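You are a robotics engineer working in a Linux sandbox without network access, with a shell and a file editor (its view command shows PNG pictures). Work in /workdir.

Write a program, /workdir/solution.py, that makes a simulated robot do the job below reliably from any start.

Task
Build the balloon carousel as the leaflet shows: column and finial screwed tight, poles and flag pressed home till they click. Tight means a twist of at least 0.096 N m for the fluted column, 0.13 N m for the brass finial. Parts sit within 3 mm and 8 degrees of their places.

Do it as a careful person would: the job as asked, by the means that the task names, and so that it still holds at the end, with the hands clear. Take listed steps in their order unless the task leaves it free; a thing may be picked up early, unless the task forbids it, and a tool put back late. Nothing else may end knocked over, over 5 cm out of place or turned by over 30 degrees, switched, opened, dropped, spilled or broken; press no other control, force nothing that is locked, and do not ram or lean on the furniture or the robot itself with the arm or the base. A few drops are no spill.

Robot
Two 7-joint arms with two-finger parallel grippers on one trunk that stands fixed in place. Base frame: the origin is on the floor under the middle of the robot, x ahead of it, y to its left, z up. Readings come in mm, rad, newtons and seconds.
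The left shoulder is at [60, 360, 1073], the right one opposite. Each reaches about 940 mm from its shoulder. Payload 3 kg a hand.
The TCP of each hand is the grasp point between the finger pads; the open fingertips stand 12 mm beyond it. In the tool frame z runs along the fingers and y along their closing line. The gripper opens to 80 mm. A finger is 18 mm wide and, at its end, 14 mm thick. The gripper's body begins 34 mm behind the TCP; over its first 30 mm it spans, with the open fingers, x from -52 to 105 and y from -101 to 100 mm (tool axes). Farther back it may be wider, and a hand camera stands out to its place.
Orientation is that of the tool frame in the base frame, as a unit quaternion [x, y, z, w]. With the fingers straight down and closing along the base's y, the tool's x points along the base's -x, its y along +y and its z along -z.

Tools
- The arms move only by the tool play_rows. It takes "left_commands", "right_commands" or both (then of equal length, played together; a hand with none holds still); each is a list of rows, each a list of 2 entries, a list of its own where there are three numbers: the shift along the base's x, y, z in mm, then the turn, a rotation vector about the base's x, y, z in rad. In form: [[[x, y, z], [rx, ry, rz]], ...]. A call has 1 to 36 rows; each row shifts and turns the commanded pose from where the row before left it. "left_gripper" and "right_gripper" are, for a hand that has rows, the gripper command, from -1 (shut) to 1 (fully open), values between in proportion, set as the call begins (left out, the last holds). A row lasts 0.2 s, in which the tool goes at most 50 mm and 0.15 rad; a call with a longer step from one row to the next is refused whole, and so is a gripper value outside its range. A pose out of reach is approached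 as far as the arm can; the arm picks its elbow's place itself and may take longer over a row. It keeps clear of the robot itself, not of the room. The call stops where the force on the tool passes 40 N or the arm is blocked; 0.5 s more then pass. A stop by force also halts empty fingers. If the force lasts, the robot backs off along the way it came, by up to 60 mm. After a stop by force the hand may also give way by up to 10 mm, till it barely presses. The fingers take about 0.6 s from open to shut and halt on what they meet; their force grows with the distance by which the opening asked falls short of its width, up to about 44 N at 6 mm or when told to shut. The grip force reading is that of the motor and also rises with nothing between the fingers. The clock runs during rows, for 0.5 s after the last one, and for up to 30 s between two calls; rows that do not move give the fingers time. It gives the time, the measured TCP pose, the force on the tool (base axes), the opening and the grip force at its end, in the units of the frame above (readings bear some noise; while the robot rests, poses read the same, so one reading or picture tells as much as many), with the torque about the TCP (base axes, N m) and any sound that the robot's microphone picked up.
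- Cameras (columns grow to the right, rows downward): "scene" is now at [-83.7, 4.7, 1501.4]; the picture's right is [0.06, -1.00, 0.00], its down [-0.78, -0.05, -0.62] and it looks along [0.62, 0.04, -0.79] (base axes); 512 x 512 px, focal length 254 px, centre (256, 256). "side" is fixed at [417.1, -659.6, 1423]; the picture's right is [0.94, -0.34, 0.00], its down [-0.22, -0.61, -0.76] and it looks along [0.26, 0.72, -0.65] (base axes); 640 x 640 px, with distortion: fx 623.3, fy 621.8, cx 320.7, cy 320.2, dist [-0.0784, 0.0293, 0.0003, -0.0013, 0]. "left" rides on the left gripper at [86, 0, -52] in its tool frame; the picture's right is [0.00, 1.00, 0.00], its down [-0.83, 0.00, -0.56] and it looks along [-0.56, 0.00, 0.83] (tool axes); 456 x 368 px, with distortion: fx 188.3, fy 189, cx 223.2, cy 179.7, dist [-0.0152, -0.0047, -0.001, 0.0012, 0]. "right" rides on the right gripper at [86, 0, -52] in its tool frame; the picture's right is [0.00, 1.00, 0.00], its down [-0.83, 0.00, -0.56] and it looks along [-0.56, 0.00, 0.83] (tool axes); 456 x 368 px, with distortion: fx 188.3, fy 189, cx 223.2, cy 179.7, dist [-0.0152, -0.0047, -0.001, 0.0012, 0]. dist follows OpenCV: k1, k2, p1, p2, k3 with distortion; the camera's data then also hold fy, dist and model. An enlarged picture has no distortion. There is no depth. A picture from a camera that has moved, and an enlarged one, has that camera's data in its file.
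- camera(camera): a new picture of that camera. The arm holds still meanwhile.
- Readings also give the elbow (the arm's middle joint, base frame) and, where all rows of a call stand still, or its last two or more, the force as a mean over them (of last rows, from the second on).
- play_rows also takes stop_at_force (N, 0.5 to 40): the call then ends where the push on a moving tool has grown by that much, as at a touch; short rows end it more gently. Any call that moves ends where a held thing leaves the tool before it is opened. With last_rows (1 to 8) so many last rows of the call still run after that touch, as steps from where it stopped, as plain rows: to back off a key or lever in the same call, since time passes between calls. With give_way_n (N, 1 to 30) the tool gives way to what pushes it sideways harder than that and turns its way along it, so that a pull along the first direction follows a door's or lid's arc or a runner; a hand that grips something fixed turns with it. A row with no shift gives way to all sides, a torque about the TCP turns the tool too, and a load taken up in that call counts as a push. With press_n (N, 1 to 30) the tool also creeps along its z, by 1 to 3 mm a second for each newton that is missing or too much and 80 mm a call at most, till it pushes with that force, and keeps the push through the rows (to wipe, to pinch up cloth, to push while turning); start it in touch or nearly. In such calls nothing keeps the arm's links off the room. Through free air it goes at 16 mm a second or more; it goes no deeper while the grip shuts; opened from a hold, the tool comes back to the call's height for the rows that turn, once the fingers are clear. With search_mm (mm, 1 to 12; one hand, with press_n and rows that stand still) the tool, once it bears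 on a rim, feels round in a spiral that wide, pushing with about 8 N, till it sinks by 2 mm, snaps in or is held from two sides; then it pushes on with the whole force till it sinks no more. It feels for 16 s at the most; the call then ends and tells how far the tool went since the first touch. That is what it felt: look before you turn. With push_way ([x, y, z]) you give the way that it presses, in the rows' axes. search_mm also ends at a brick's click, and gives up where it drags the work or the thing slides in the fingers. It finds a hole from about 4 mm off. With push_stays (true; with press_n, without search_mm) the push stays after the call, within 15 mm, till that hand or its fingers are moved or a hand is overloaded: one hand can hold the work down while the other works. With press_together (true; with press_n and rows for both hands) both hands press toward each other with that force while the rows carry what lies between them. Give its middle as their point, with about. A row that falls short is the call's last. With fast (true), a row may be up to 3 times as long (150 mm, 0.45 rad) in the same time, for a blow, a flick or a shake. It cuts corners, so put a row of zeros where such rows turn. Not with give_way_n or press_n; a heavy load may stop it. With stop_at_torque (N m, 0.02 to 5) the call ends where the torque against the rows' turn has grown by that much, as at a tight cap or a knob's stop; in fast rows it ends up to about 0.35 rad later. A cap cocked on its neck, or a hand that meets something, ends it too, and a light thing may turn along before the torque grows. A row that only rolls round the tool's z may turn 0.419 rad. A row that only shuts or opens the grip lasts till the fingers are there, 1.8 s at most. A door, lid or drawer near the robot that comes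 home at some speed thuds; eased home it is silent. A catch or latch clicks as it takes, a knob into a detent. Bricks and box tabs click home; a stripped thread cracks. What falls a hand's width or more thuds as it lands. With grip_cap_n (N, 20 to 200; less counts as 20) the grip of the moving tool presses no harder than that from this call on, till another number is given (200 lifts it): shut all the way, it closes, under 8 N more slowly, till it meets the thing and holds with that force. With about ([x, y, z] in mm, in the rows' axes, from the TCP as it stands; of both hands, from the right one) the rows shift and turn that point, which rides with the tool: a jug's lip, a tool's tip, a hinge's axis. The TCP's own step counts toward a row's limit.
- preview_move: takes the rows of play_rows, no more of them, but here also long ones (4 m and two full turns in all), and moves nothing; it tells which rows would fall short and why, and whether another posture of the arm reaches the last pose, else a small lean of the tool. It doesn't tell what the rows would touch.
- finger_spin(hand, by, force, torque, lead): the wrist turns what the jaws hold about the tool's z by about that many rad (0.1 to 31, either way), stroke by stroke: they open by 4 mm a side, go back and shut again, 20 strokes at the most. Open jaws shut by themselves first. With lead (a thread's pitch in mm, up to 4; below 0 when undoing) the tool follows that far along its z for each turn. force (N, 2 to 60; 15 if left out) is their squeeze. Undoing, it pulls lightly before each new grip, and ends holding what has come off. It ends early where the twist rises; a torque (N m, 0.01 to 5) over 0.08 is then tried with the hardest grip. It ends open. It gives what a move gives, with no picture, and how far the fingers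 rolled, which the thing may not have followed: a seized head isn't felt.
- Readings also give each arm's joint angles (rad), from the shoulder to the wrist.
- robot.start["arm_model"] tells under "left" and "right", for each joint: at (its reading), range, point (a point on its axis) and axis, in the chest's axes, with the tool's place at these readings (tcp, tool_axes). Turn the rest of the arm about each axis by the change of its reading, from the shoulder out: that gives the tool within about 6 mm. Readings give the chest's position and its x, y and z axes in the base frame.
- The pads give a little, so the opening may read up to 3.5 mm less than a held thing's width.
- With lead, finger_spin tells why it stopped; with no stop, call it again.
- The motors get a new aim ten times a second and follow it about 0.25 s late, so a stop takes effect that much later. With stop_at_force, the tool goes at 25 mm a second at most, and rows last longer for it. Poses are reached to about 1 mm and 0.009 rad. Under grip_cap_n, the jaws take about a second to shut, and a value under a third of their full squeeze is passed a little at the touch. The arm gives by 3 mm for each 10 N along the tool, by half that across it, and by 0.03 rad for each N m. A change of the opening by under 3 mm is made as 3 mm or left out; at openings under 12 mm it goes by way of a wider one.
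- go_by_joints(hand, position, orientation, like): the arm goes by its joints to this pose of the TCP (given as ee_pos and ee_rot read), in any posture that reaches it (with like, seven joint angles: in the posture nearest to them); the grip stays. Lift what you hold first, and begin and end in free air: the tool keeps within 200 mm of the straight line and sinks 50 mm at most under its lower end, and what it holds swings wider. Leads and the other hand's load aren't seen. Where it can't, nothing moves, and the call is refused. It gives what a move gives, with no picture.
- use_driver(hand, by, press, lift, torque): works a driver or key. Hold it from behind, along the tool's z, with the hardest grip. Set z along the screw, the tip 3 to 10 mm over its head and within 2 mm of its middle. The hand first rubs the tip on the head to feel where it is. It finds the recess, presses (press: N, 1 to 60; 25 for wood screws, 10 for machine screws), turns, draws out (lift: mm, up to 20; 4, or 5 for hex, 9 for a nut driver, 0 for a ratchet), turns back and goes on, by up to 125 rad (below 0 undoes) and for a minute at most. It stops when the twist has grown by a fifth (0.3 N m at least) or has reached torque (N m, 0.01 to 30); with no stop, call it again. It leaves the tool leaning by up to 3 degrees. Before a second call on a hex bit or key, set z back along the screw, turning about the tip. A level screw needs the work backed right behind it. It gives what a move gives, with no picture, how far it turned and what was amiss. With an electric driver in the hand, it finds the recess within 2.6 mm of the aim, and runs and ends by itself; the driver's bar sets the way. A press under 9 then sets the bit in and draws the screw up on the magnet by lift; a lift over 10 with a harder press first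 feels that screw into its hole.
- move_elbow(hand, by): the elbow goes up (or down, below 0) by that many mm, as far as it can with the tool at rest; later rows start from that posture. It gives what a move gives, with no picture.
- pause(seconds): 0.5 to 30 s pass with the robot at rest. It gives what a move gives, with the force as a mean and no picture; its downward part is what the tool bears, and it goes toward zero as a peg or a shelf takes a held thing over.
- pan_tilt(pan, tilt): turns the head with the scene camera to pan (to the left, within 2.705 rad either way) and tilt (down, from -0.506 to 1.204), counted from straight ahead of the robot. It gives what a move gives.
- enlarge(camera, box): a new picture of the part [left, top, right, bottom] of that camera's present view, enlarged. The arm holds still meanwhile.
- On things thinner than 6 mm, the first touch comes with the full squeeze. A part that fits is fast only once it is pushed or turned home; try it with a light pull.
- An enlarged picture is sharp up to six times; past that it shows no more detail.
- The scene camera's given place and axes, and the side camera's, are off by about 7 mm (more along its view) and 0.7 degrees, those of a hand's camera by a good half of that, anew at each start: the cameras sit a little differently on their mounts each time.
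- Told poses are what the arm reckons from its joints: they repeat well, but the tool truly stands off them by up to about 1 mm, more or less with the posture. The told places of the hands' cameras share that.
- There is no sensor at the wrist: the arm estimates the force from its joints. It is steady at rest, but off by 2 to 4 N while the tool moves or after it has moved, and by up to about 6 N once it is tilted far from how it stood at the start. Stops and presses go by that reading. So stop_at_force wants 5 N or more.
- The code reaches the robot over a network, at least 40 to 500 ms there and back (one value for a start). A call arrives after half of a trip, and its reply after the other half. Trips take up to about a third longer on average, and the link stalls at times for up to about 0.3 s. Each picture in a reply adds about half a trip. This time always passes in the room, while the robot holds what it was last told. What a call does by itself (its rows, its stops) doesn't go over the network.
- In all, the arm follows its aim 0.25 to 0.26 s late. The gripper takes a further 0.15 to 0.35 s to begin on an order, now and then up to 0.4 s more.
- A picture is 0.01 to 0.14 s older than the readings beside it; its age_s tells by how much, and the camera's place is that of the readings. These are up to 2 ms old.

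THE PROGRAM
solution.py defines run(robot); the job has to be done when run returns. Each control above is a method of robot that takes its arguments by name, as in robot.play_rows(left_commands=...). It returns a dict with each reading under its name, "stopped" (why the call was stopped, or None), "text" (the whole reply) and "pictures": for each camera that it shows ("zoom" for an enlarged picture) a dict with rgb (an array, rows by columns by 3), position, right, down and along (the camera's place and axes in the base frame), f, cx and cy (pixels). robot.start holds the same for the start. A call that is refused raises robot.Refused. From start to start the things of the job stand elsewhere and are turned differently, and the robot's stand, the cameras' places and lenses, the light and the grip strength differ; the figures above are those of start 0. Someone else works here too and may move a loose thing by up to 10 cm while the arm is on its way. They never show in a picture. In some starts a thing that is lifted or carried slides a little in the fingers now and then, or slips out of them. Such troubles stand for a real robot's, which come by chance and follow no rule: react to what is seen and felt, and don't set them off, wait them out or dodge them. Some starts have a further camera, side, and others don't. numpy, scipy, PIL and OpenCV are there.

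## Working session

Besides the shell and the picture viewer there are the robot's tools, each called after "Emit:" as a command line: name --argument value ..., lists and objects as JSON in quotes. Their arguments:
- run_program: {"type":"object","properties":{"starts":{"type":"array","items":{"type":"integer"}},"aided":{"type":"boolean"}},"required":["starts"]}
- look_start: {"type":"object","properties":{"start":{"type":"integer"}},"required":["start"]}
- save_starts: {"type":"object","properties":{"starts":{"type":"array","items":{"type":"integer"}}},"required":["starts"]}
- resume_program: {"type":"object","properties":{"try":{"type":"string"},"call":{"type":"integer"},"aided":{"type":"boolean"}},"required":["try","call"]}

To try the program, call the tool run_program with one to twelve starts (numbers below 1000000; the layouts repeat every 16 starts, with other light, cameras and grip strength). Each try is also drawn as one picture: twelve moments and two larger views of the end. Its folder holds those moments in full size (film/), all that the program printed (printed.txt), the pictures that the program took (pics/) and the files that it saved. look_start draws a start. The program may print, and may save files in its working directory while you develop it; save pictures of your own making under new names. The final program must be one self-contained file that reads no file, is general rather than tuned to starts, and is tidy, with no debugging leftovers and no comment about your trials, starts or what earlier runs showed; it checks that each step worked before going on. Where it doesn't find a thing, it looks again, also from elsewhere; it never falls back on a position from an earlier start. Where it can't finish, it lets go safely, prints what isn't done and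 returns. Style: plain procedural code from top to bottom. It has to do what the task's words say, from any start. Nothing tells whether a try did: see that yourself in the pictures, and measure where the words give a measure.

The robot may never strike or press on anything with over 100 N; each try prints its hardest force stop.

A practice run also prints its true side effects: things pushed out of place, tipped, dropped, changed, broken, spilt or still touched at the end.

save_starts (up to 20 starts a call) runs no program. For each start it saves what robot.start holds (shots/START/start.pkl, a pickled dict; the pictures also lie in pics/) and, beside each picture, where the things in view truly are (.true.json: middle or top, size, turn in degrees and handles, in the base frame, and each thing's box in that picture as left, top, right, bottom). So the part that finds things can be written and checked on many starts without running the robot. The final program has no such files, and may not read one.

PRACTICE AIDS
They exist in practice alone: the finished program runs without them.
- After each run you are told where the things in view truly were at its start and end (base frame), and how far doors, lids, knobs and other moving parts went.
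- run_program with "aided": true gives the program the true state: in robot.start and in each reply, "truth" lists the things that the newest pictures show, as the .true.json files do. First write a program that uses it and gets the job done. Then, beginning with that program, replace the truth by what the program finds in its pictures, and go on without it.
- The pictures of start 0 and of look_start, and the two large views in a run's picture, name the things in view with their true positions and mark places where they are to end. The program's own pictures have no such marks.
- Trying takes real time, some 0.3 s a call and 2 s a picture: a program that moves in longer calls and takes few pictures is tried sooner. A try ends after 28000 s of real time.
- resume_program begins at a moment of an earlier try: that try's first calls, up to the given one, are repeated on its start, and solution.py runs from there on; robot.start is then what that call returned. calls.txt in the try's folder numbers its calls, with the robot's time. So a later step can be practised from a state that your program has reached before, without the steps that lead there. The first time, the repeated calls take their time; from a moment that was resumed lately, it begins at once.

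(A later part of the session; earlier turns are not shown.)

```bash
cd /workdir && wc -l src/*.py dev/*.py && cat dev/x_trace.py dev/build.py dev/ed.py dev/lg.sh && cat src/a_head.py src/b_parts.py
```

```text
   102 src/a_head.py
   128 src/b_parts.py
   290 src/c_vision.py
   274 src/d_find.py
   300 src/e_arms.py
   163 src/f_look.py
   241 src/g_take.py
   212 src/h_build.py
   177 src/i_finish.py
     5 dev/build.py
    51 dev/cal1.py
    24 dev/data.py
    11 dev/ed.py
    33 dev/fake.py
    35 dev/kin0.py
    91 dev/lib0.py
    14 dev/mont.py
     5 dev/shape_init.py
    46 dev/t_bundle.py
    18 dev/t_cal.py
    10 dev/t_close.py
    12 dev/t_crop.py
    18 dev/t_find.py
    11 dev/t_map.py
    28 dev/t_over.py
    20 dev/t_plan.py
    13 dev/t_shape.py
    66 dev/t_shapefit.py
    32 dev/t_survey.py
    26 dev/vt.py
    18 dev/x_cal.py
    33 dev/x_close.py
    60 dev/x_trace.py
  2567 total
import time as _t, pickle as _p, functools as _f
np.set_printoptions(suppress=True,linewidth=200,precision=2)
_T0=_t.time(); _R={}
def _short(x):
    if isinstance(x,dict): return '{..}'
    if isinstance(x,tuple) and len(x)==2 and isinstance(x[1],np.ndarray) and x[1].shape==(3,3):
        return f"<{x[0].round(1)} h{np.degrees(heading(x[1])):.0f} t{np.degrees(tilt(x[1])):.1f}>"
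    if isinstance(x,(tuple,)): return '('+','.join(_short(y) for y in x)+')'
    if isinstance(x,list): return f'[{len(x)}]'
    if isinstance(x,np.ndarray): return str(x.round(2)) if x.size<8 else f'arr{x.shape}'
    if isinstance(x,(float,np.floating)): return f'{x:.2f}'
    if isinstance(x,(str,int,bool,np.integer,np.bool_)) or x is None: return str(x)
    return ''
_D=[0]
def _wrap(name,after=None,only=None):
    f=globals()[name]
    def g(*a,**k):
        if only and _R.get('stack',[''])[-1] not in only: return f(*a,**k)
        _R.setdefault('stack',['']).append(name); _D[0]+=1; out='!'
        try:
            r=f(*a,**k); out=_short(r); return r
        finally:
            _D[0]-=1; _R['stack'].pop()
            try: extra=after(*a) if after else ''
            except Exception as ex: extra='?'+repr(ex)
            print(f"{state['reading']['time']:6.0f} {_R.get('n',0):4d} "+' '*_D[0]+name,' '.join(s for s in map(_short,a) if s),' '.join(f'{x}={_short(y)}' for x,y in k.items()),'->',out,extra)
    globals()[name]=g
def _force(r,h,*a): return f"z {tool_pose(h)[0].round(1)} F {state['reading'][h+'_force']} op {opening_of(h)} clicks {state['clicks']}"
_wrap('take_stock',lambda *a:'\n'+'\n'.join(f'      {n} {_short(p)}' for n,p in things.items())+f"\n      levels {state['levels']} offs {[o.round(3) for o in state['offset'].values()]}")
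for n in ('fit_part','bring_base_near','clear_the_way','shift_aside','look_closely','come_down_on','run_down','look_at_seat','look_at_tip','carry','lay_down'): _wrap(n)
_wrap('locate',lambda v,n:_short(things[n]))
_wrap('pick_up',lambda *a:load and f"{load['hand']} w {load['width']} slant {np.degrees(slant_of(load['pose'])):.0f} {_short(load['pose'])}")
_wrap('look_at_load',lambda *a:_short(load['pose'])+_short(load_pose()))
_wrap('look_at_base',lambda *a:_short(things['base']))
_wrap('inspect',lambda r,h,n,*a:_short(seats.get(n))+f" over {seats[n][0][2]-FITS[kind_of(n)][0]:.1f}")
_wrap('fit',only=('inspect','look_at_base','look_at_tip'))
_wrap('search',only=('locate',))
_roll=roll
def roll(*a):
    r=_roll(*a); print('            roll',np.round(r,2),joints_of(a[1])[6].round(2),opening_of(a[1])); return r
_wrap('lower',_force); _wrap('press',_force)
class _Robot:
    def __init__(s,r): s.r=r; s.start=r.start; s.Refused=r.Refused
    def __getattr__(s,n):
        def call(**k):
            _R['n']=_R.get('n',0)+1
            out=getattr(s.r,n)(**k)
            lines=[l for l in out['text'].split('\n') if l.startswith(('heard','stopped')) and 'changed by as much as was asked' not in l and 'rose to the torque' not in l]
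            if n=='finger_spin': lines+=[str(out['time'])]+[l for l in out['text'].split('\n') if 'rolled' in l or 'rose' in l]
            if lines: print('            ***',n,lines)
            return out
        return call
_fit_part=fit_part
def fit_part(robot,name):
    _p.dump((_R.get('n',0),name,{k:v for k,v in state.items()},dict(arms),dict(things),dict(seats),dict(load)),open(f"ck_{_R.get('n',0):04d}_{name.replace(' ','')}.pkl",'wb'))
    return _fit_part(robot,name)
_run=run
def run(robot):
    _run(_Robot(robot))
    print('real',round(_t.time()-_T0),'cpu',round(_t.process_time()))
import sys,glob
dev=sys.argv[1:]
s=''.join(open(f).read() for f in sorted(glob.glob('/workdir/src/[a-y]_*.py')))
for f in dev: s+='\n\n'+open(f).read()
open('/workdir/solution.py','w').write(s); compile(s,'s','exec'); print(len(s.splitlines()),'lines')
class Ed:
    def __init__(s,p): s.p='/workdir/'+p; s.s=open(s.p).read()
    def __enter__(s): return s
    def __exit__(s,t,*a):
        if t is None: open(s.p,'w').write(s.s)
    def rep(s,a,b):
        assert s.s.count(a)==1,(s.s.count(a),a)
        s.s=s.s.replace(a,b)
    def between(s,a,b,new):
        i=s.s.index(a); j=s.s.index(b,i) if b else len(s.s)
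        s.s=s.s[:i]+new+s.s[j:]
#!/bin/bash
# lg.sh run pattern before after : show trace round the n-th match
f=/workdir/runs/$1/trace.txt; [ -f $f ] || f=/workdir/runs/$1/printed.txt
n=$(grep -n -E "$2" $f | sed -n "${5:-1}p" | cut -d: -f1)
sed -n "$((n-$3>0?n-$3:1)),$((n+$4))p" $f | grep -v "^      [a-z]" | sed 's/^ *//; s/  */ /g; s/; the commanded pose is now the measured one//' | cut -c1-200
"""Build the balloon carousel with two arms.

Lengths are in mm and angles in rad. A pose is a pair (place, axes), the axes
being the columns of a rotation matrix. A part's own frame has its origin at
its foot and its z along its axis.
"""
import re

import cv2
import numpy as np
from scipy import ndimage
from scipy.optimize import least_squares
from scipy.spatial import cKDTree
from scipy.spatial.distance import cdist
from scipy.spatial.transform import Rotation
from scipy.stats import siegelslopes

HANDS = ("left", "right")
UP = np.array([0.0, 0.0, 1.0])
LEVEL = np.eye(3)
FINGERS_DOWN = np.diag([-1.0, 1.0, -1.0])
CAMERA_AT = np.array([86.3, 0.0, -52.0])
CAMERA_LEAN = 0.5972
CAMERA_AXES = Rotation.from_euler("zy", [np.pi / 2, -CAMERA_LEAN]).as_matrix()

state = {}  # the latest readings, and all that is known about the cameras and the room
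arms = {}  # the joints of each arm
things = {}  # the poses of the parts by name, but for one that is in a hand
seats = {}  # the poses of the parts that are on the carousel, in the base's frame
load = {}  # the part that is in a hand: its name, the hand, its pose in the tool frame and how it was taken


class Setback(Exception):
    """A step did not go as it should have."""


# ---------------------------------------------------------------- geometry

def turn(vector):
    """Rotation matrices of rotation vectors."""
    vector = np.asarray(vector, float)
    return Rotation.from_rotvec(vector.reshape(-1, 3)).as_matrix().reshape(vector.shape[:-1] + (3, 3))


def turn_vector(axes):
    """Rotation vectors of rotation matrices."""
    return Rotation.from_matrix(axes.reshape(-1, 3, 3)).as_rotvec().reshape(axes.shape[:-2] + (3,))


def about(axis, angle):
    """Rotation matrices about x, y or z (0, 1, 2)."""
    return turn(np.multiply.outer(angle, LEVEL[axis]))


def unit(vector):
    return vector / np.maximum(np.linalg.norm(vector, axis=-1, keepdims=True), 1e-9)


def place_points(pose, points):
    """Points given in a pose's frame, in the outer frame; the pose may be many poses."""
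    return points @ np.swapaxes(pose[1], -1, -2) + pose[0][..., None, :]


def compose(outer, inner):
    return outer[0] + (outer[1] @ inner[0][..., None])[..., 0], outer[1] @ inner[1]


def invert(pose):
    back = np.swapaxes(pose[1], -1, -2)
    return -(back @ pose[0][..., None])[..., 0], back


def raised(pose, height):
    return pose[0] + height * UP, pose[1]


def heading(axes):
    """The direction of a frame's x, seen from above."""
    return np.arctan2(axes[..., 1, 0], axes[..., 0, 0])


def tilt(axes):
    """The angle between a frame's z and the vertical."""
    return np.arccos(np.clip(axes[..., 2, 2], -1, 1))


def wrap(angle, period=2 * np.pi):
    return (angle + period / 2) % period - period / 2


def ring(radius, height, count, centre=(0, 0)):
    angle = (np.arange(count) + 0.5) * 2 * np.pi / count
    return np.stack([centre[0] + radius * np.cos(angle), centre[1] + radius * np.sin(angle),
                     np.full(count, float(height))], 1)


def on_axis(low, high, count):
    return np.outer(np.linspace(low, high, count), UP)


def grid(*ranges):
    return np.stack(np.meshgrid(*ranges, indexing="ij"), -1).reshape(-1, len(ranges)).astype(float)


# ---------------------------------------------------------------- the parts

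BASE_TOP = 42.0
SOCKETS = np.array([[46.0, 0, 0], [0, 46.0, 0], [-46.0, 0, 0], [0, -46.0, 0]])
PENNANT = np.array([[1.2, 0, 23.0], [20.0, 0, 29.0], [1.2, 0, 35.0]])
BULB = np.concatenate([ring(9, 27, 6), ring(11, 35, 8), ring(7, 42, 6), ring(5, 34, 5)])

# profile: the outline as (radius, height, whether that corner shows as a line)
# circles: lines on flat faces as (x, y, height, radius, the way the face looks)
# marks:   (colour, points that show it, the share of them that should)
# key:     the middle and the radius of the patch that shows the first mark's colour
SHAPES = {
    "base": dict(
        profile=[(0, 0, 0), (55, 0, 0), (55, 3.5, 0), (67.8, 3.5, 0), (67.8, 8, 0), (62, 8, 0), (62, 30, 0),
                 (66.4, 30, 0), (66.5, 42, 1), (4, 42, 0), (4, 52.8, 0), (2.8, 54, 0), (0, 54, 0)],
        circles=[(x, y, 42.4, r, 1) for x, y, _ in SOCKETS for r in (7.5, 3.2)],
        marks=[("mahogany", np.concatenate([ring(26, 42, 12), ring(59, 42, 16)]), 0.6),
               ("brass", np.concatenate([ring(5.4, 42.4, 4, at) for at in SOCKETS]), 0.5)],
        key=((0, 0, 42), 55)),
    "column": dict(
        profile=[(0, 0, 0), (11.7, 0, 0), (11.8, 3.3, 0), (12.3, 3.3, 1), (12.3, 5.6, 1), (11.8, 5.6, 0),
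                 (11.8, 96.4, 0), (12.3, 96.4, 1), (12.3, 98.6, 1), (11.8, 98.6, 0), (11.7, 101.2, 0), (2.7, 101.2, 1),
                 (2.7, 138, 0), (2, 139, 0), (0, 139, 0)],
        circles=[],
        marks=[("brass", on_axis(108, 136, 8), 0.7), ("cream", on_axis(12, 75, 10), 0.7)],
        key=((0, 0, 120), 4)),
    "pole": dict(
        profile=[(0, 0, 0), (1.8, 0, 0), (2.9, 1.7, 0), (2.9, 11, 0), (6.1, 11, 0), (6.3, 28, 0), (5.3, 29.3, 0),
                 (2.9, 29.3, 0), (2.9, 119, 0), (1.3, 122, 0), (0, 122, 0)],
        circles=[],
        marks=[("brass", np.concatenate([ring(4, 16, 4), ring(4, 26, 4)]), 0.7), ("brass", on_axis(36, 75, 8), 0.7),
               ("brass", on_axis(80, 119, 8), 0.7)],
        key=((0, 0, 21), 6)),
    "balloon": dict(
        profile=[(0, 0, 0), (6.1, 0, 0), (7.7, 8, 1), (5.5, 8, 0), (5.6, 12.9, 1), (13.5, 26.8, 0), (15.2, 33.5, 0),
                 (14.6, 40.6, 0), (11.4, 46.5, 0), (3.4, 50, 0), (0, 50, 0)],
        circles=[(0, 0, 50, 3.4, 1), (0, 0, 0, 4.2, -1)],
        marks=[("own", BULB, 0.25), ("cream", BULB, 0.25), ("tinted", ring(4, 4, 6), 0.5)],
        key=((0, 0, 35), 12)),
    "canopy": dict(
        profile=[(0, 0, 0), (59.8, 0, 0), (59.7, 11.8, 1), (38, 12, 1), (11.7, 25, 1), (11.9, 37, 1), (11, 38, 0),
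                 (0, 38, 0)],
        circles=[(x, y, 12.1, r, 1) for x, y, _ in SOCKETS for r in (7, 3.75)] + [(0, 0, 38, 3.55, 1)],
        marks=[("red", ring(56, 12, 24), 0.7), ("cream", ring(30, 16, 23), 0.25),
               ("brass", np.concatenate([ring(5.5, 12, 4, at) for at in SOCKETS]), 0.4)],
        key=((0, 0, 12), 55)),
    "finial": dict(
        profile=[(0, 0, 0), (9.2, 0, 0), (12.1, 3, 0), (12.4, 12.5, 0), (11.4, 15.5, 0), (8.8, 19, 0), (6.2, 21, 0),
                 (2, 21, 0), (2, 27.7, 0), (1.4, 29, 0), (0, 29, 0)],
        circles=[(0, 0, 0, 3.6, -1)],
        marks=[("brass", np.concatenate([ring(9, 5, 6), ring(9, 13, 6), on_axis(8, 26, 4)]), 0.75)],
        key=((0, 0, 10), 10)),
    "flag": dict(
        profile=[(0, 0, 0), (6.4, 0, 1), (6.95, 10, 1), (2.8, 14.4, 0), (1.2, 14.6, 0), (1.1, 36, 0), (0, 36, 0)],
        circles=[(0, 0, 0, 3.3, -1)],
        marks=[("teal", np.array([[3, 0, 25], [3, 0, 33], [6, 0, 29], [10, 0, 29], [15, 0, 29.0]]), 0.4),
               ("cream", np.concatenate([ring(5, 2, 5), ring(5, 9, 5)]), 0.5), ("tinted", on_axis(17, 33, 6), 0.3)],
        key=((7.5, 0, 29), 4)),
}
LYING = dict(column=1.57, pole=1.6, balloon=1.35, finial=1.57, flag=1.68)  # a part's tilt when it has fallen over
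COLOURS = ("red", "blue", "yellow", "green")
POLES = tuple(f"pole {number}" for number in (1, 2, 3, 4))
BALLOONS = tuple(f"balloon {colour}" for colour in COLOURS)
SEARCH_ORDER = ("canopy", *BALLOONS, "column", *POLES, "finial", "flag")


def kind_of(name):
    return name.split()[0]


def length_of(kind):
    return SHAPES[kind]["profile"][-1][1]


def radius_of(kind):
    return max(corner[0] for corner in SHAPES[kind]["profile"])


def key_of(kind):
    return np.array(SHAPES[kind]["key"][0], float)


def marks_of(name):
    return [(colour.replace("own", name.split()[-1]), *rest) for colour, *rest in SHAPES[kind_of(name)]["marks"]]


def radius_at(kind, level):
    """A part's radius at levels along its axis; below zero beyond its ends."""
    radius, height, _ = np.array(SHAPES[kind]["profile"][1:-1], float).T
    return np.interp(level, height + 1e-6 * np.arange(len(height)), radius, left=-9, right=-9)


def lowest(kind, pose):
    """The height of a part's lowest point."""
    radius, height, _ = np.array(SHAPES[kind]["profile"], float).T
    lean = tilt(pose[1])[..., None]
    return pose[0][..., 2] + (height * np.cos(lean) - radius * np.sin(lean)).min(-1)


def make_balls(kind):
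    """A part as balls (x, y, z, radius) in its own frame."""
    if kind in ("base", "canopy"):
        levels = {"base": [(64, 4), (61, 20), (61, 38), (52, 38), (42, 38), (30, 38), (16, 38), (0.1, 50)],
                  "canopy": [(56, 4), (56, 8), (47, 8), (37, 9), (27, 13), (17, 18), (8, 27), (8, 34)]}[kind]
        centres = np.concatenate([ring(r, z, max(1, int(2 * np.pi * r / 7))) for r, z in levels])
        return np.column_stack([centres, np.full(len(centres), 4.0)])
    chain = {"column": [(z, 12) for z in range(12, 91, 6)] + [(z, 3) for z in range(103, 137, 3)],
             "pole": [(z, 3) for z in range(3, 120, 4)] + [(z, 6.5) for z in (17, 21, 25)],
             "balloon": [(7, 7), (15, 7), (24, 10.5), (34.5, 15.5)],
             "finial": [(10, 11), (27, 2)],
             "flag": [(7, 7)] + [(z, 1.5) for z in range(16, 36, 3)]}[kind]
    balls = [(0, 0, z, r) for z, r in chain]
    if kind in ("column", "finial"):
        for height in {"column": (3, 99), "finial": (5, 11)}[kind]:
            balls += [(*centre, 3) for centre in ring(9.2, height, 10)]
    if kind == "flag":
        balls += [(x, 0, z, 1.5) for x, z in ((5, 26), (5, 32), (9, 27), (9, 31), (13, 29), (18, 29))]
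    return np.array(balls, float)


BALLS = {kind: make_balls(kind) for kind in SHAPES}


def balls_at(kind, pose):
    centres = place_points(pose, BALLS[kind][:, :3])
    return np.concatenate([centres, np.broadcast_to(BALLS[kind][:, 3:], centres.shape[:-1] + (1,))], -1)
```

```bash
cd /workdir && cat src/c_vision.py
```

```text
# ---------------------------------------------------------------- pictures

def make_view(hand, picture, opening):
    """A picture with its camera's pose and the pose of the tool that carries the camera."""
    axes = turn(turn_vector(np.stack([picture["right"], picture["down"], picture["along"]], 1)))
    told = (np.array(picture["position"], float), axes)
    return dict(hand=hand, rgb=picture["rgb"], f=picture["f"], told=told, opening=opening,
                centre=np.array([picture["cx"], picture["cy"]]) - 0.5,
                tool=compose(told, invert((CAMERA_AT, CAMERA_AXES))))


def camera_pose(view, offset=None):
    """Where the camera truly is: its told pose, corrected by how it sits on its mount."""
    offset = state["offset"][view["hand"]] if offset is None else offset
    return compose(view["told"], (offset[:3], turn(offset[3:])))


def project(view, points, offset=None):
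    """Pixels and depths of points."""
    eye, axes = camera_pose(view, offset)
    seen = (points - eye) @ axes
    depth = np.maximum(seen[..., 2], 1.0)
    return seen[..., :2] / depth[..., None] * view["f"] + view["centre"], depth


def in_frame(view, pixels, border=3):
    height, width = view["rgb"].shape[:2]
    return ((pixels > border) & (pixels < [width - 1 - border, height - 1 - border])).all(-1)


def lookup(image, pixels):
    """Values at the nearest pixels."""
    column = np.clip(np.rint(pixels[..., 0]), 0, image.shape[1] - 1).astype(int)
    row = np.clip(np.rint(pixels[..., 1]), 0, image.shape[0] - 1).astype(int)
    return image[row, column]


def balance_white(views):
    """The table is grey and fills most of these pictures: its colour gives the camera's cast."""
    pixels = np.concatenate([view["rgb"][::4, ::4].reshape(-1, 3) for view in views]) + 1.0
    chroma = np.log(pixels[:, [0, 2]] / pixels[:, [1]])
    counts, reds, blues = np.histogram2d(*chroma.T, bins=100, range=[(-0.5, 0.5)] * 2)
    counts = ndimage.gaussian_filter(counts, 1.2)
    peaks = np.argwhere((counts == ndimage.maximum_filter(counts, 5)) & (counts > 0.35 * counts.max()))
    red, blue = peaks[np.argmax(peaks[:, 1] - peaks[:, 0])]  # walls and paper are warmer than the table
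    grey = np.linalg.norm(chroma - [reds[red] + 0.005, blues[blue] + 0.005], axis=1) < 0.04
    return np.median(pixels[grey], 0)


def balanced(view, blur):
    return cv2.GaussianBlur((view["rgb"] / state["white"][view["hand"]]).astype(np.float32), (0, 0), blur)


def colour_mask(view, colour):
    """The pixels of a view that have a named colour."""
    if "colours" not in view:
        hue, strength, light = cv2.split(cv2.cvtColor(balanced(view, 0.7), cv2.COLOR_RGB2HSV))
        hue = (hue + 60) % 360 - 60

        def having(low, high, least, most=1.1):
            return (hue > low) & (hue < high) & (strength > least) & (strength < most)

        view["colours"] = dict(
            table=(strength < 0.05) & (light > 0.3), cream=having(15, 75, 0.055, 0.3) & (light > 0.35),
            red=having(-16, 5, 0.3), mahogany=having(5, 18, 0.2), wood=having(27, 36, 0.4, 0.68),
            brass=having(24, 52, 0.58) | having(37, 52, 0.48), yellow=having(38, 52, 0.47),
            green=having(108, 150, 0.22), teal=having(160, 198, 0.2), blue=having(207, 236, 0.25),
            tinted=strength > 0.3)
    return view["colours"][colour]


def gradients(view):
    """Slopes of the picture's three colours along its rows and columns, in units of its grain."""
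    if "slopes" not in view:
        image = np.log(balanced(view, 1.0) + 0.2)
        slopes = [cv2.Sobel(image, cv2.CV_32F, *order, ksize=3) / 8 for order in ((1, 0), (0, 1))]
        grain = np.percentile(np.sqrt((slopes[0] ** 2 + slopes[1] ** 2).sum(2)), 30)
        view["slopes"] = [slope / (0.012 + 2 * grain) for slope in slopes]
    return view["slopes"]


def edge_strength(right, down, normal):
    """How much of an edge with this normal the slopes show."""
    across = right * normal[..., :1] + down * normal[..., 1:]
    along = right * normal[..., 1:] - down * normal[..., :1]
    return np.maximum(np.sqrt((across ** 2).sum(-1)) - 1.2 * np.sqrt((along ** 2).sum(-1)), 0)


def edge_maps(view):
    """For each pixel and twelve directions, how surely an edge runs there."""
    if "edges" not in view:
        right, down = gradients(view)
        xx, xy, yy = (right * right).sum(2), (right * down).sum(2), (down * down).sum(2)
        maps = []
        for angle in np.arange(12) * np.pi / 12:
            c, s = float(np.cos(angle)), float(np.sin(angle))
            across = np.abs(c * c * xx + 2 * c * s * xy + s * s * yy)
            strength = np.maximum(np.sqrt(across) - 1.5 * np.sqrt(np.abs(xx + yy - across)), 0)
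            maps.append((255 * strength / (strength + 1)).astype(np.uint8))
        view["edges"] = np.stack(maps, 2)
    return view["edges"]


# ---------------------------------------------------------------- what a part looks like

def outline(kind, eye, spacing):
    """Points and directions of the lines that a part shows to an eye, all in the part's frame."""
    shape = SHAPES[kind]
    radius, height, drawn = np.array(shape["profile"], float).T
    step_r, step_z = np.diff(radius), np.diff(height)
    distance, bearing = np.hypot(eye[0], eye[1]), np.arctan2(eye[1], eye[0])
    points, ways = [], []

    def add_line(start, end):
        count = int(round(np.linalg.norm(end - start) / spacing))
        share = (np.arange(count)[:, None] + 0.5) / max(count, 1)
        points.append(start + share * (end - start))
        ways.append(np.tile(unit(end - start), (count, 1)))

    def add_circle(x, y, z, r, keep):
        rim = ring(r, z, max(12, int(2 * np.pi * r / min(spacing, 0.6 * r))))
        rim = rim[keep(rim[:, :2] @ eye[:2] / r)]
        points.append(rim + [x, y, 0])
        ways.append(np.cross(UP, rim) / r)

    def faces_eye(i, toward):
        return step_z[i] * (toward - radius[i]) - step_r[i] * (eye[2] - height[i]) > 0

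    for i in range(1, len(radius) - 1):
        convex = step_r[i - 1] * step_z[i] - step_z[i - 1] * step_r[i] > 0

        def shows(toward):
            lower, upper = faces_eye(i - 1, toward), faces_eye(i, toward)
            return ((lower != upper) & convex) | (lower & upper & bool(drawn[i]))

        add_circle(0, 0, height[i], radius[i], shows)
        if step_z[i] > 0:
            cosine = (radius[i] + step_r[i] / step_z[i] * (eye[2] - height[i])) / max(distance, 1e-6)
            for side in (-1, 1) if abs(cosine) < 1 else ():
                angle = bearing + side * np.arccos(cosine)
                out = np.array([np.cos(angle), np.sin(angle), 0])
                add_line(radius[i] * out + height[i] * UP, radius[i + 1] * out + height[i + 1] * UP)
    for x, y, z, r, way in shape["circles"]:
        if way * (eye[2] - z) > 0.25 * np.linalg.norm(eye):
            add_circle(x, y, z, r, lambda toward: np.ones(len(toward), bool))
    if kind == "flag":
        add_line(PENNANT[0], PENNANT[1])
        add_line(PENNANT[1], PENNANT[2])
    points, ways = np.concatenate(points), np.concatenate(ways)
    free = ~behind_solid(kind, eye, points, -0.3)
    return points[free], ways[free]


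def behind_solid(kind, eye, points, margin):
    """Which points a part hides from an eye, all in the part's frame."""
    rays = eye - points
    flat = np.maximum((rays[:, :2] ** 2).sum(1), 1e-6)
    nearest = -(points[:, :2] * rays[:, :2]).sum(1) / flat
    half = (radius_of(kind) + 1) / np.sqrt(flat)
    ends = np.sort((np.array([0, length_of(kind)]) - points[:, 2:]) / (rays[:, 2:] + 1e-9), 1)
    first = np.clip(np.maximum(nearest - half, ends[:, 0]), 0.6 / np.linalg.norm(rays, axis=1), 1)
    last = np.clip(np.minimum(nearest + half, ends[:, 1]), first, 1)
    shares = np.concatenate([np.linspace(first, last, 20, axis=1), np.clip(nearest, first, last)[:, None]], 1)
    path = points[:, None] + shares[..., None] * rays[:, None]
    return (np.hypot(path[..., 0], path[..., 1]) < radius_at(kind, path[..., 2]) + margin).any(1)


def hand_boxes(opening):
    """The hand as boxes in the tool frame, each as its lowest and its highest corner."""
    gap = opening / 2
    boxes = [((-9, gap, -10), (9, gap + 14, 12)), ((-10.5, gap + 3, -34), (10.5, gap + 27, -10))]
    boxes += [((a[0], -b[1], a[2]), (b[0], -a[1], b[2])) for a, b in boxes]
    boxes += [((-20, -102, -60), (20, 102, -34)), ((-31, -102, -100), (31, 102, -52)),
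              ((-53, -30, -84), (-20, 30, -45)), ((20, -9, -92), (90, 9, -58)), ((76, -14, -82), (114, 14, -44))]
    return np.array(boxes, float)


def behind_fingers(tool, opening, eye, points):
    """Which points the hand hides from its own camera."""
    start, rays = (eye - tool[0]) @ tool[1], (points - eye) @ tool[1]
    boxes = hand_boxes(opening)[:5] + [[-1, -0.8, -1], [1, 0.8, 1]]
    shares = (boxes - start) / (rays[..., None, None, :] + 1e-9)
    enter, leave = shares.min(-2).max(-1), shares.max(-2).min(-1)
    return ((enter < leave) & (enter < 1) & (leave > 0)).any(-1)


def visible(view, points, skip=()):
    """Which points neither the hand, a board nor another known part hides."""
    eye = camera_pose(view)[0]
    free = ~behind_fingers(view["tool"], view["opening"], eye, points) & (points[:, 2] > ground(points) - 2)
    rays = unit(points - eye)
    for name, (place, axes) in things.items():
        kind = kind_of(name)
        middle = place + axes[:, 2] * length_of(kind) / 2 - eye
        bound = np.hypot(length_of(kind) / 2, radius_of(kind))
        near = free & (middle @ middle - (rays @ middle) ** 2 < bound ** 2)
        if name not in skip and near.any():
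            margin = -0.3 if kind in ("base", "canopy") else 0.5
            free[near] = ~behind_solid(kind, (eye - place) @ axes, (points[near] - place) @ axes, margin)
    return free


def seen_edges(view, kind, pose, skip):
    """The edges that a part at a pose would show in a view: points, pixels, normals and pixels per mm."""
    eye = (camera_pose(view)[0] - pose[0]) @ pose[1]
    spacing = {"base": 2.5, "canopy": 2.5, "column": 1.6, "pole": 1.5, "balloon": 1.1}.get(kind, 0.7)
    points, ways = outline(kind, eye, min(spacing, 4 * np.linalg.norm(eye - key_of(kind)) / view["f"]))
    points, ways = place_points(pose, points), ways @ pose[1].T
    pixels, depth = project(view, points)
    along = unit(project(view, points + 0.1 * ways)[0] - pixels)
    keep = in_frame(view, pixels)
    keep[keep] = visible(view, points[keep], skip)
    return points[keep], pixels[keep], along[keep][:, ::-1] * [1, -1], view["f"] / depth[keep]


def match_edges(view, kind, pose, skip, reach):
    """Each expected edge point with the nearest edge in the picture, looked for within a reach."""
    points, pixels, normals, scale = seen_edges(view, kind, pose, skip)
    if len(points) < 8:
        return None
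    span = max(2.0, reach * float(scale.mean()))
    steps = np.arange(-int(span) - 2, int(span) + 3)
    spots = (pixels[:, None] + steps[:, None] * normals[:, None]).astype(np.float32)
    right, down = [cv2.remap(slope, spots, None, cv2.INTER_LINEAR) for slope in gradients(view)]
    strength = edge_strength(right, down, normals[:, None])
    before, at, after = strength[:, :-2], strength[:, 1:-1], strength[:, 2:]
    sure = at ** 2 / (at ** 2 + 1) * ((at >= before) & (at > after))
    best = (np.arange(len(points)), (sure * np.sqrt(at) ** 0.5 * np.exp(-(steps[1:-1] / span) ** 2)).argmax(1))
    bend = np.minimum(before[best] - 2 * at[best] + after[best], -1e-6)
    miss = steps[1:-1][best[1]] + np.clip((before[best] - after[best]) / (2 * bend), -0.5, 0.5)
    return dict(view=view, points=points, normals=normals, scale=scale, sure=sure[best], miss=miss / scale,
                aim=(pixels * normals).sum(1) + miss, grain=np.hypot(0.5 / scale, 0.15))


def slide(views, kind, pose, skip, ways, reach):
    """Shift a pose along two directions to where its edges best meet the pictures'; also tell how well they do."""
    step = reach / 14
    shifts = grid(*[np.arange(-14, 15) * step] * 2) @ ways
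    total, count = np.zeros(len(shifts)), 20
    for view in views:
        points, _, normals, scale = seen_edges(view, kind, pose, skip)
        if len(points) >= 8:
            size = 2 * int(0.5 * step * scale.mean()) + 1
            layer = np.rint(np.arctan2(normals[:, 1], normals[:, 0]) * 12 / np.pi).astype(int) % 12
            pixels = np.rint(project(view, points + shifts[:, None])[0]).astype(int)
            pixels = np.clip(pixels, 0, np.array(view["rgb"].shape[1::-1]) - 1)
            low, high = pixels.min((0, 1)), pixels.max((0, 1)) + 1
            maps = cv2.dilate(edge_maps(view)[low[1]:high[1], low[0]:high[0]], np.ones((size, size), np.uint8))
            total += maps[pixels[..., 1] - low[1], pixels[..., 0] - low[0], layer].sum(1) / 255
            count += len(points)
    total = total / count - 0.02 * np.linalg.norm(shifts, axis=1) / reach
    return (pose[0] + shifts[total.argmax()], pose[1]), total.max()


def fit(views, kind, pose, skip, spread, frame=LEVEL, pivot=None, reaches=(2.5, 1.5, 1.0, 0.6, 0.4)):
    """Fit a part's edges to the pictures' edges.

    The spread tells how far the part may shift along and turn about the axes of a frame, at a pivot on its own axis.
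    Returns the pose and the share of its edges that the pictures bear out.
    """
    middle = UP * (key_of(kind) if pivot is None else pivot)
    place, axes = pose[0] + pose[1] @ middle, pose[1]
    stiffness = np.diag(1 / np.asarray(spread, float) ** 2)
    moved, support = np.zeros(6), 0.0
    for reach in reaches:
        found = [match_edges(view, kind, (place - axes @ middle, axes), skip, reach) for view in views]
        found = [match for match in found if match]
        if not found:
            return pose, 0.0
        slopes = []
        for match in found:
            eye, camera = camera_pose(match["view"])
            seen = (match["points"] - eye) @ camera
            normal = match["normals"]
            pull = np.column_stack([normal, -(normal * seen[:, :2]).sum(1) / seen[:, 2]]) @ camera.T
            slopes.append(np.concatenate([pull @ frame, np.cross(match["points"] - place, pull) @ frame], 1))
        slopes = np.concatenate(slopes)
        miss, sure, grain = [np.concatenate([match[key] for match in found]) for key in ("miss", "sure", "grain")]
        change = np.zeros(6)
        for width in (0.8 * reach, 0.5 * reach, 0.3 * reach, 0.3 * reach):
            left = miss - slopes @ change
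            weight = sure / (1 + left ** 2 / (width ** 2 + grain ** 2)) ** 2 / grain ** 2 * 25 * len(found) / len(miss)
            change = np.linalg.solve((slopes.T * weight) @ slopes + stiffness,
                                     (slopes.T * weight) @ miss - stiffness @ moved)
        support = float(np.mean(sure * np.exp(-((miss - slopes @ change) / (2.5 * grain)) ** 2)))
        moved += change
        place, axes = place + frame @ change[:3], turn(frame @ change[3:]) @ axes
    return (place - axes @ middle, axes), support
```

```bash
cd /workdir && cat src/d_find.py
```

```text
# ---------------------------------------------------------------- the room

BOARD = 14.0
CELL = 4.0
MAP_X, MAP_Y = np.arange(400, 1080, CELL), np.arange(-640, 720, CELL)


def on_map(layer, points):
    return lookup(layer, (points[..., 1::-1] - [MAP_Y[0], MAP_X[0]]) / CELL)


def ground(points):
    """The height of the table, or of a board on it, under points."""
    return state["table"] + on_map(state["boards"], points)


def share_seen(views, colour, points, blur=0.0):
    """Of the views that show each point, the share in which it has a colour; and how many do show it."""
    hits, seen = np.zeros(points.shape[:-1]), np.zeros(points.shape[:-1])
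    for view in views:
        pixels, depth = project(view, points)
        inside = in_frame(view, pixels)
        inside[inside] = depth[inside] < lookup(view["sight"], pixels[inside])
        if inside.any():
            size = max(0.3, blur * view["f"] / float(np.median(depth[inside])))
            mask = cv2.GaussianBlur(colour_mask(view, colour).astype(np.float32), (0, 0), size)
            hits += lookup(mask, pixels) * inside
            seen += inside
    return hits / (seen + 0.3), seen


def mark_sight(views, sought=None):
    """Note how far each pixel sees before the fingers or a known part cut it off; one of the sought colour blinds it."""
    for view in views:
        bodies = [(place_points(view["tool"], grid(*zip(low, high))), False)
                  for low, high in hand_boxes(view["opening"])[:4] + [[-2], [2]]]
        for name in sorted(things.keys() - {sought}):
            rims = [ring(radius, height, 10) for radius, height, _ in SHAPES[kind_of(name)]["profile"]]
            bodies.append((place_points(things[name], np.concatenate(rims)),
                           sought and marks_of(name)[0][0] == marks_of(sought)[0][0]))
        shadows = [(*project(view, points), alike) for points, alike in bodies]
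        shadows = [(0 if alike else int(depth.max()), pixels) for pixels, depth, alike in shadows if depth.min() > 20]
        view["sight"] = np.full(view["rgb"].shape[:2], 9999, np.int16)
        for depth, pixels in sorted(shadows, key=lambda shadow: -shadow[0]):
            cv2.fillConvexPoly(view["sight"], cv2.convexHull(np.rint(pixels).astype(np.int32)), depth)


def table_cells(views):
    """The cells of the map, how bare the table is at each and how many views show it."""
    mark_sight(views)
    cells = grid(MAP_X, MAP_Y, [state["table"]]).reshape(len(MAP_X), len(MAP_Y), 3)
    return cells, *share_seen(views, "table", cells)


def map_room(views):
    """Find the table's front edge, the wall at its left end and the leaflets that stand at its back."""
    cells, bare, _ = table_cells(views)
    labels = ndimage.label(ndimage.binary_opening(bare > 0.55, np.ones((5, 5))))[0]
    top = labels == 1 + np.bincount(labels.ravel())[1:].argmax()
    front = MAP_X[int(np.median(top.argmax(0)[top.any(0)]))]
    end = MAP_Y[-1 - int(np.median(top[:, ::-1].argmax(1)[top.any(1)]))]
    back, sheet = np.full(len(MAP_Y), MAP_X[-1]), [np.zeros((0, 3))]
    covered = (bare < 0.2) & (cells[..., 0] > front + 320) & (cells[..., 1] < end)
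    labels, count = ndimage.label(ndimage.binary_opening(covered, np.ones((8, 8))))
    for label in range(1, count + 1):
        blob = labels == label
        deep = blob.sum(0) > 15
        if deep.sum() > 25:
            slope, level = siegelslopes(MAP_X[blob.argmax(0)[deep]], MAP_Y[deep])
            line = level + slope * MAP_Y - CELL
            under = ndimage.binary_dilation(deep & (MAP_X[blob.argmax(0)] < line + 40), iterations=2)
            back[under] = line[under]
            feet = np.column_stack([line + 9, MAP_Y, np.full(len(line), state["table"])])[under][::3]
            sheet.append((feet[:, None] + np.outer(np.arange(0, 320, 13), [0.5, 0, 0.87])).reshape(-1, 3))
    sheet = np.concatenate(sheet)
    state.update(front=front, wall=end + 8, back=back, sheet=np.column_stack([sheet, np.full(len(sheet), 9.0)]))


def map_table(views):
    """Find the boards, and what else lies on the table besides the known parts."""
    cells, bare, seen = table_cells(views)
    within = (cells[..., 0] > state["front"]) & (cells[..., 0] < state["back"]) & (cells[..., 1] < state["wall"] - 8)
    wood = share_seen(views, "wood", cells + BOARD * UP)[0]
    boards = ndimage.binary_closing((wood > 0.35) & within, np.ones((5, 5)))
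    boards = ndimage.binary_opening(boards, np.ones((5, 5)))
    labels, count = ndimage.label(boards)
    for label in range(1, count + 1):
        boards |= ndimage.binary_closing(labels == label, np.ones((11, 11)))
    low = within & (bare < 0.1) & (seen > 0) & ~ndimage.binary_dilation(boards, iterations=6)
    for name, pose in things.items():
        low &= cKDTree(balls_at(kind_of(name), pose)[:, :2]).query(cells[..., :2])[0] > 35
    low = ndimage.binary_dilation(ndimage.binary_opening(low, np.ones((3, 3))), iterations=2)
    state.update(boards=BOARD * boards, around_boards=BOARD * ndimage.binary_dilation(boards, iterations=3),
                 heights=np.maximum(BOARD * boards, 55.0 * low))


# ---------------------------------------------------------------- finding parts

def colour_score(views, name, pose, blur=1.0):
    """How well the pictures show a part's colours at a pose, or at many; 1 is enough."""
    marks = marks_of(name)
    score = 1.0
    for colour, points, enough in marks:
        share = share_seen(views, colour, place_points(pose, points), blur)[0]
        score = score * (share.mean(-1) / enough) ** (1 / len(marks))
    return score


def inside_others(points, skip):
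    """Which points lie within a known part or behind a leaflet."""
    inside = points[..., 0] > np.interp(points[..., 1], MAP_Y, state["back"]) + 0.4 * (points[..., 2] - state["table"] - 20)
    for name, (place, axes) in things.items():
        if name not in skip:
            local = (points - place) @ axes
            margin = 0 if kind_of(name) in ("base", "canopy") else 3
            inside |= np.hypot(local[..., 0], local[..., 1]) < margin + radius_at(kind_of(name), local[..., 2])
    return inside


def drop_of(name, pose):
    """How far a part at a pose, or at many, is above the nearest thing that it could rest on."""
    kind = kind_of(name)
    above = lowest(kind, pose) - state["table"]
    core = place_points(pose, on_axis(0, length_of(kind), 3))
    middle = core[..., 1, :]
    levels = [on_map(state["boards"], core).min(-1), on_map(state["around_boards"], core[..., :2, :]).max(-1)]
    if kind == "pole":
        levels = [np.where(tilt(pose[1]) < 0.3, BOARD / 2, level) for level in levels]
    for other in things.keys() & {"base", "canopy"} - {name}:
        over = np.linalg.norm((middle - things[other][0])[..., :2], axis=-1) < radius_of(other)
        levels.append(np.where(over, things[other][0][2] + key_of(other)[2] - state["table"], levels[0]))
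    drops = above[..., None] - np.stack(levels, -1)
    return np.take_along_axis(drops, np.abs(drops).argmin(-1)[..., None], -1)[..., 0] * (state["table"] > 0)


def attitudes(kind, count, dice):
    """Ways in which a part may stand, lie or lean, drawn at random."""
    if kind == "base":
        lean = np.zeros(count)
    elif kind == "canopy":
        lean = dice.uniform(0, 0.6, count) * (dice.random(count) < 0.3)
    else:
        way = dice.random(count)
        lying = dice.normal(LYING[kind], 0.08, count)
        lean = np.where(way < 0.15, 0, np.where(way < 0.75, lying, dice.uniform(0, 2, count)))
    spin = dice.uniform(0, 2 * np.pi, count)
    if kind == "flag":
        spin = np.where(lean > 1.3, dice.choice([-1.57, 1.57], count) + dice.normal(0, 0.35, count), spin)
    return about(2, dice.uniform(0, 2 * np.pi, count)) @ about(1, lean) @ about(2, spin)


def guesses(views, name, spots):
    """Likely poses of a part by its colours, the best first; its key patch is sought among the given spots."""
    kind = kind_of(name)
    key, size = key_of(kind), SHAPES[kind]["key"][1]
    colour, _, enough = marks_of(name)[0]
    spots = spots[share_seen(views, colour, spots, 0.5 * size)[0] > 0.5 * enough]
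    spots = spots[~inside_others(spots, [name])]
    if not len(spots):
        return []
    dice = np.random.default_rng(len(spots))
    count = 40000 if kind in ("pole", "column", "flag") else 8000
    keys, axes = spots[dice.integers(len(spots), size=count)], attitudes(kind, count, dice)
    long = length_of(kind) > 100
    for jitter in (4, 3, 2, 1.5, 1, 0):
        pose = (keys - axes @ key, axes)
        core = place_points(pose, on_axis(0.1 * length_of(kind), 0.9 * length_of(kind), 5))
        score = (1 - inside_others(core, [name]).mean(-1)) / (1 + (drop_of(name, pose) / (7 + 2 * jitter)) ** 4)
        score *= np.where(tilt(axes) < 0.15, 1, 0.9)
        score[score > 0.3] *= colour_score(views, name, (pose[0][score > 0.3], axes[score > 0.3]), 0.8 + 0.4 * jitter)
        best = []
        while len(best) < 12 and score.max() > 0.3:
            best.append(score.argmax())
            same = np.linalg.norm(keys - keys[best[-1]], axis=1) < max(14, size)
            if long or kind == "flag":
                same = np.linalg.norm(np.cross(keys - keys[best[-1]], axes[best[-1], :, 2]), axis=1) < 14
                same &= axes[:, :, 2] @ axes[best[-1], :, 2] > 0.9
            score[same] = -np.abs(score[same])
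        if not jitter or not best:
            return [(pose[0][i], axes[i]) for i in best if -score[i] > 0.5]
        best = np.repeat(best, 250)
        shake = dice.normal(size=(len(best), 7)) * dice.random((len(best), 1)) * jitter
        shake[::250] = 0
        keys = keys[best] + shake[:, :3] + axes[best, :, 2] * shake[:, 6:] * (3 if long else 0)
        swing = {"base": [0, 0, 0.08], "canopy": [0.015, 0.015, 0.08], "flag": [0.08] * 3}.get(kind, [0.015] * 3)
        axes = turn(shake[:, 3:6] * swing) @ axes[best]


def views_of(views, place):
    return [view for view in views if in_frame(view, project(view, place)[0], 12)]


def settle_pose(views, name, guess):
    """The best fitting pose near a guess, with the share of its edges that the pictures bear out."""
    kind, skip = kind_of(name), [name]
    middle = guess[0] + guess[1] @ key_of(kind)
    views = views_of(views, middle)

    def slid(axes):
        pose = (middle - axes @ key_of(kind), axes)
        return slide(views, kind, raised(pose, -drop_of(name, pose)), skip, LEVEL[:2], 8)

    found = []
    if tilt(guess[1]) < 0.25 or kind in ("balloon", "finial"):
        pose, depth = slid(about(2, heading(guess[1])))[0], 1.0
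        if not state["table"]:
            pose, depth = slide(views, kind, pose, skip, LEVEL[::2], 10)[0], 4.0
        found.append(fit(views, kind, pose, skip, [4, 4, depth, 0.003, 0.003, 0.15]))
        if found[0][1] > 0.55 or kind == "base":
            return found[0]
    tries = about(2, np.array([0, -0.12, 0.12, -0.25, 0.25] if kind == "flag" else [0])) @ guess[1]
    if kind in ("balloon", "finial"):
        tries = [*about(2, np.arange(12) * np.pi / 6) @ about(1, LYING[kind]),
                 *about(2, np.arange(8) * np.pi / 4) @ about(1, 0.75)]
    for pose, _ in sorted(map(slid, tries), key=lambda option: -option[1])[:3]:
        pose, support = fit(views, kind, pose, skip, [4, 4, 2, 0.2, 0.2, 0.2], reaches=(3, 2.5, 2, 1.5, 1, 0.6, 0.4))
        found.append((pose, support * 0.8))
        pose = slide(views, kind, raised(pose, -drop_of(name, pose)), skip, LEVEL[:2], 5)[0]
        pose, support = fit(views, kind, pose, skip, [4, 4, 0.4, 0.03, 0.03, 0.1], pivot=0.35 * length_of(kind))
        found.append((pose, support * 0.92))
    return max(found, key=lambda option: option[1])


def search(views, name, spots):
    """The pose at which the pictures best show a part, and how sure that is."""
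    mark_sight(views, name)
    best = (None, 0.0)
    for guess in guesses(views, name, spots)[:8]:
        pose, support = settle_pose(views, name, guess)
        sure = support * min(1.0, float(colour_score(views, name, pose)))
        best = (pose, sure) if sure > best[1] else best
        if sure > 0.5:
            break
    return best


def spots_for(name):
    """Places where a part's key patch may be: over the table, and over the carousel."""
    spots = grid(np.arange(state["front"], 1000, 4), np.arange(-600, state["wall"], 4),
                 state["table"] + np.arange(4, 150 if name == "column" else 64, 6))
    return np.concatenate([spots, things["base"][0] + grid(*[np.arange(-68, 69, 4)] * 2, np.arange(64, 200, 6))])


def calibrate(views, hand):
    """Find how a hand's camera sits on its mount from its views of the base; returns the base as that arm has it."""
    views = views_of([view for view in views if view["hand"] == hand], things["base"][0] + BASE_TOP * UP)
    base = things["base"]
    for reach in (14, 4):
        matches = []
        for view in views:
            pose = slide([view], "base", base, ["base"], LEVEL[:2], reach)[0]
            pose, support = fit([view], "base", pose, ["base"], [5, 5, 5, 0.02, 0.02, 0.05], reaches=(3, 2, 1, 0.6))
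            if support > 0.3:
                match = match_edges(view, "base", pose, ["base"], 0.6)
                weight = match["sure"] * np.exp(-(match["miss"] / (2.5 * match["grain"])) ** 2) / match["grain"]
                matches.append(dict(match, points=(match["points"] - pose[0]) @ pose[1],
                                    weight=weight * np.sqrt(8 / max(len(weight), 200)) / match["scale"]))

        def misses(values):
            parts = [values[4:] / [2.5, 2.5, 6, 0.007, 0.007, 0.007], (values[:4] - start[:4]) / [20, 20, 20, 0.2]]
            for match in matches:
                points = place_points((values[:3], about(2, values[3])), match["points"])
                pixels = project(match["view"], points, values[4:])[0]
                parts.append(((pixels * match["normals"]).sum(1) - match["aim"]) * match["weight"])
            return np.concatenate(parts)

        start = np.r_[base[0], heading(base[1]), state["offset"][hand]]
        best = least_squares(misses, start, x_scale=[1, 1, 1, 0.01, 1, 1, 1, 0.004, 0.004, 0.004]).x
        base, state["offset"][hand] = (best[:3], about(2, best[3])), best[4:]
    if len(matches) < len(views) - 1:
        raise Setback("the base did not stay where it was")
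    return base
```

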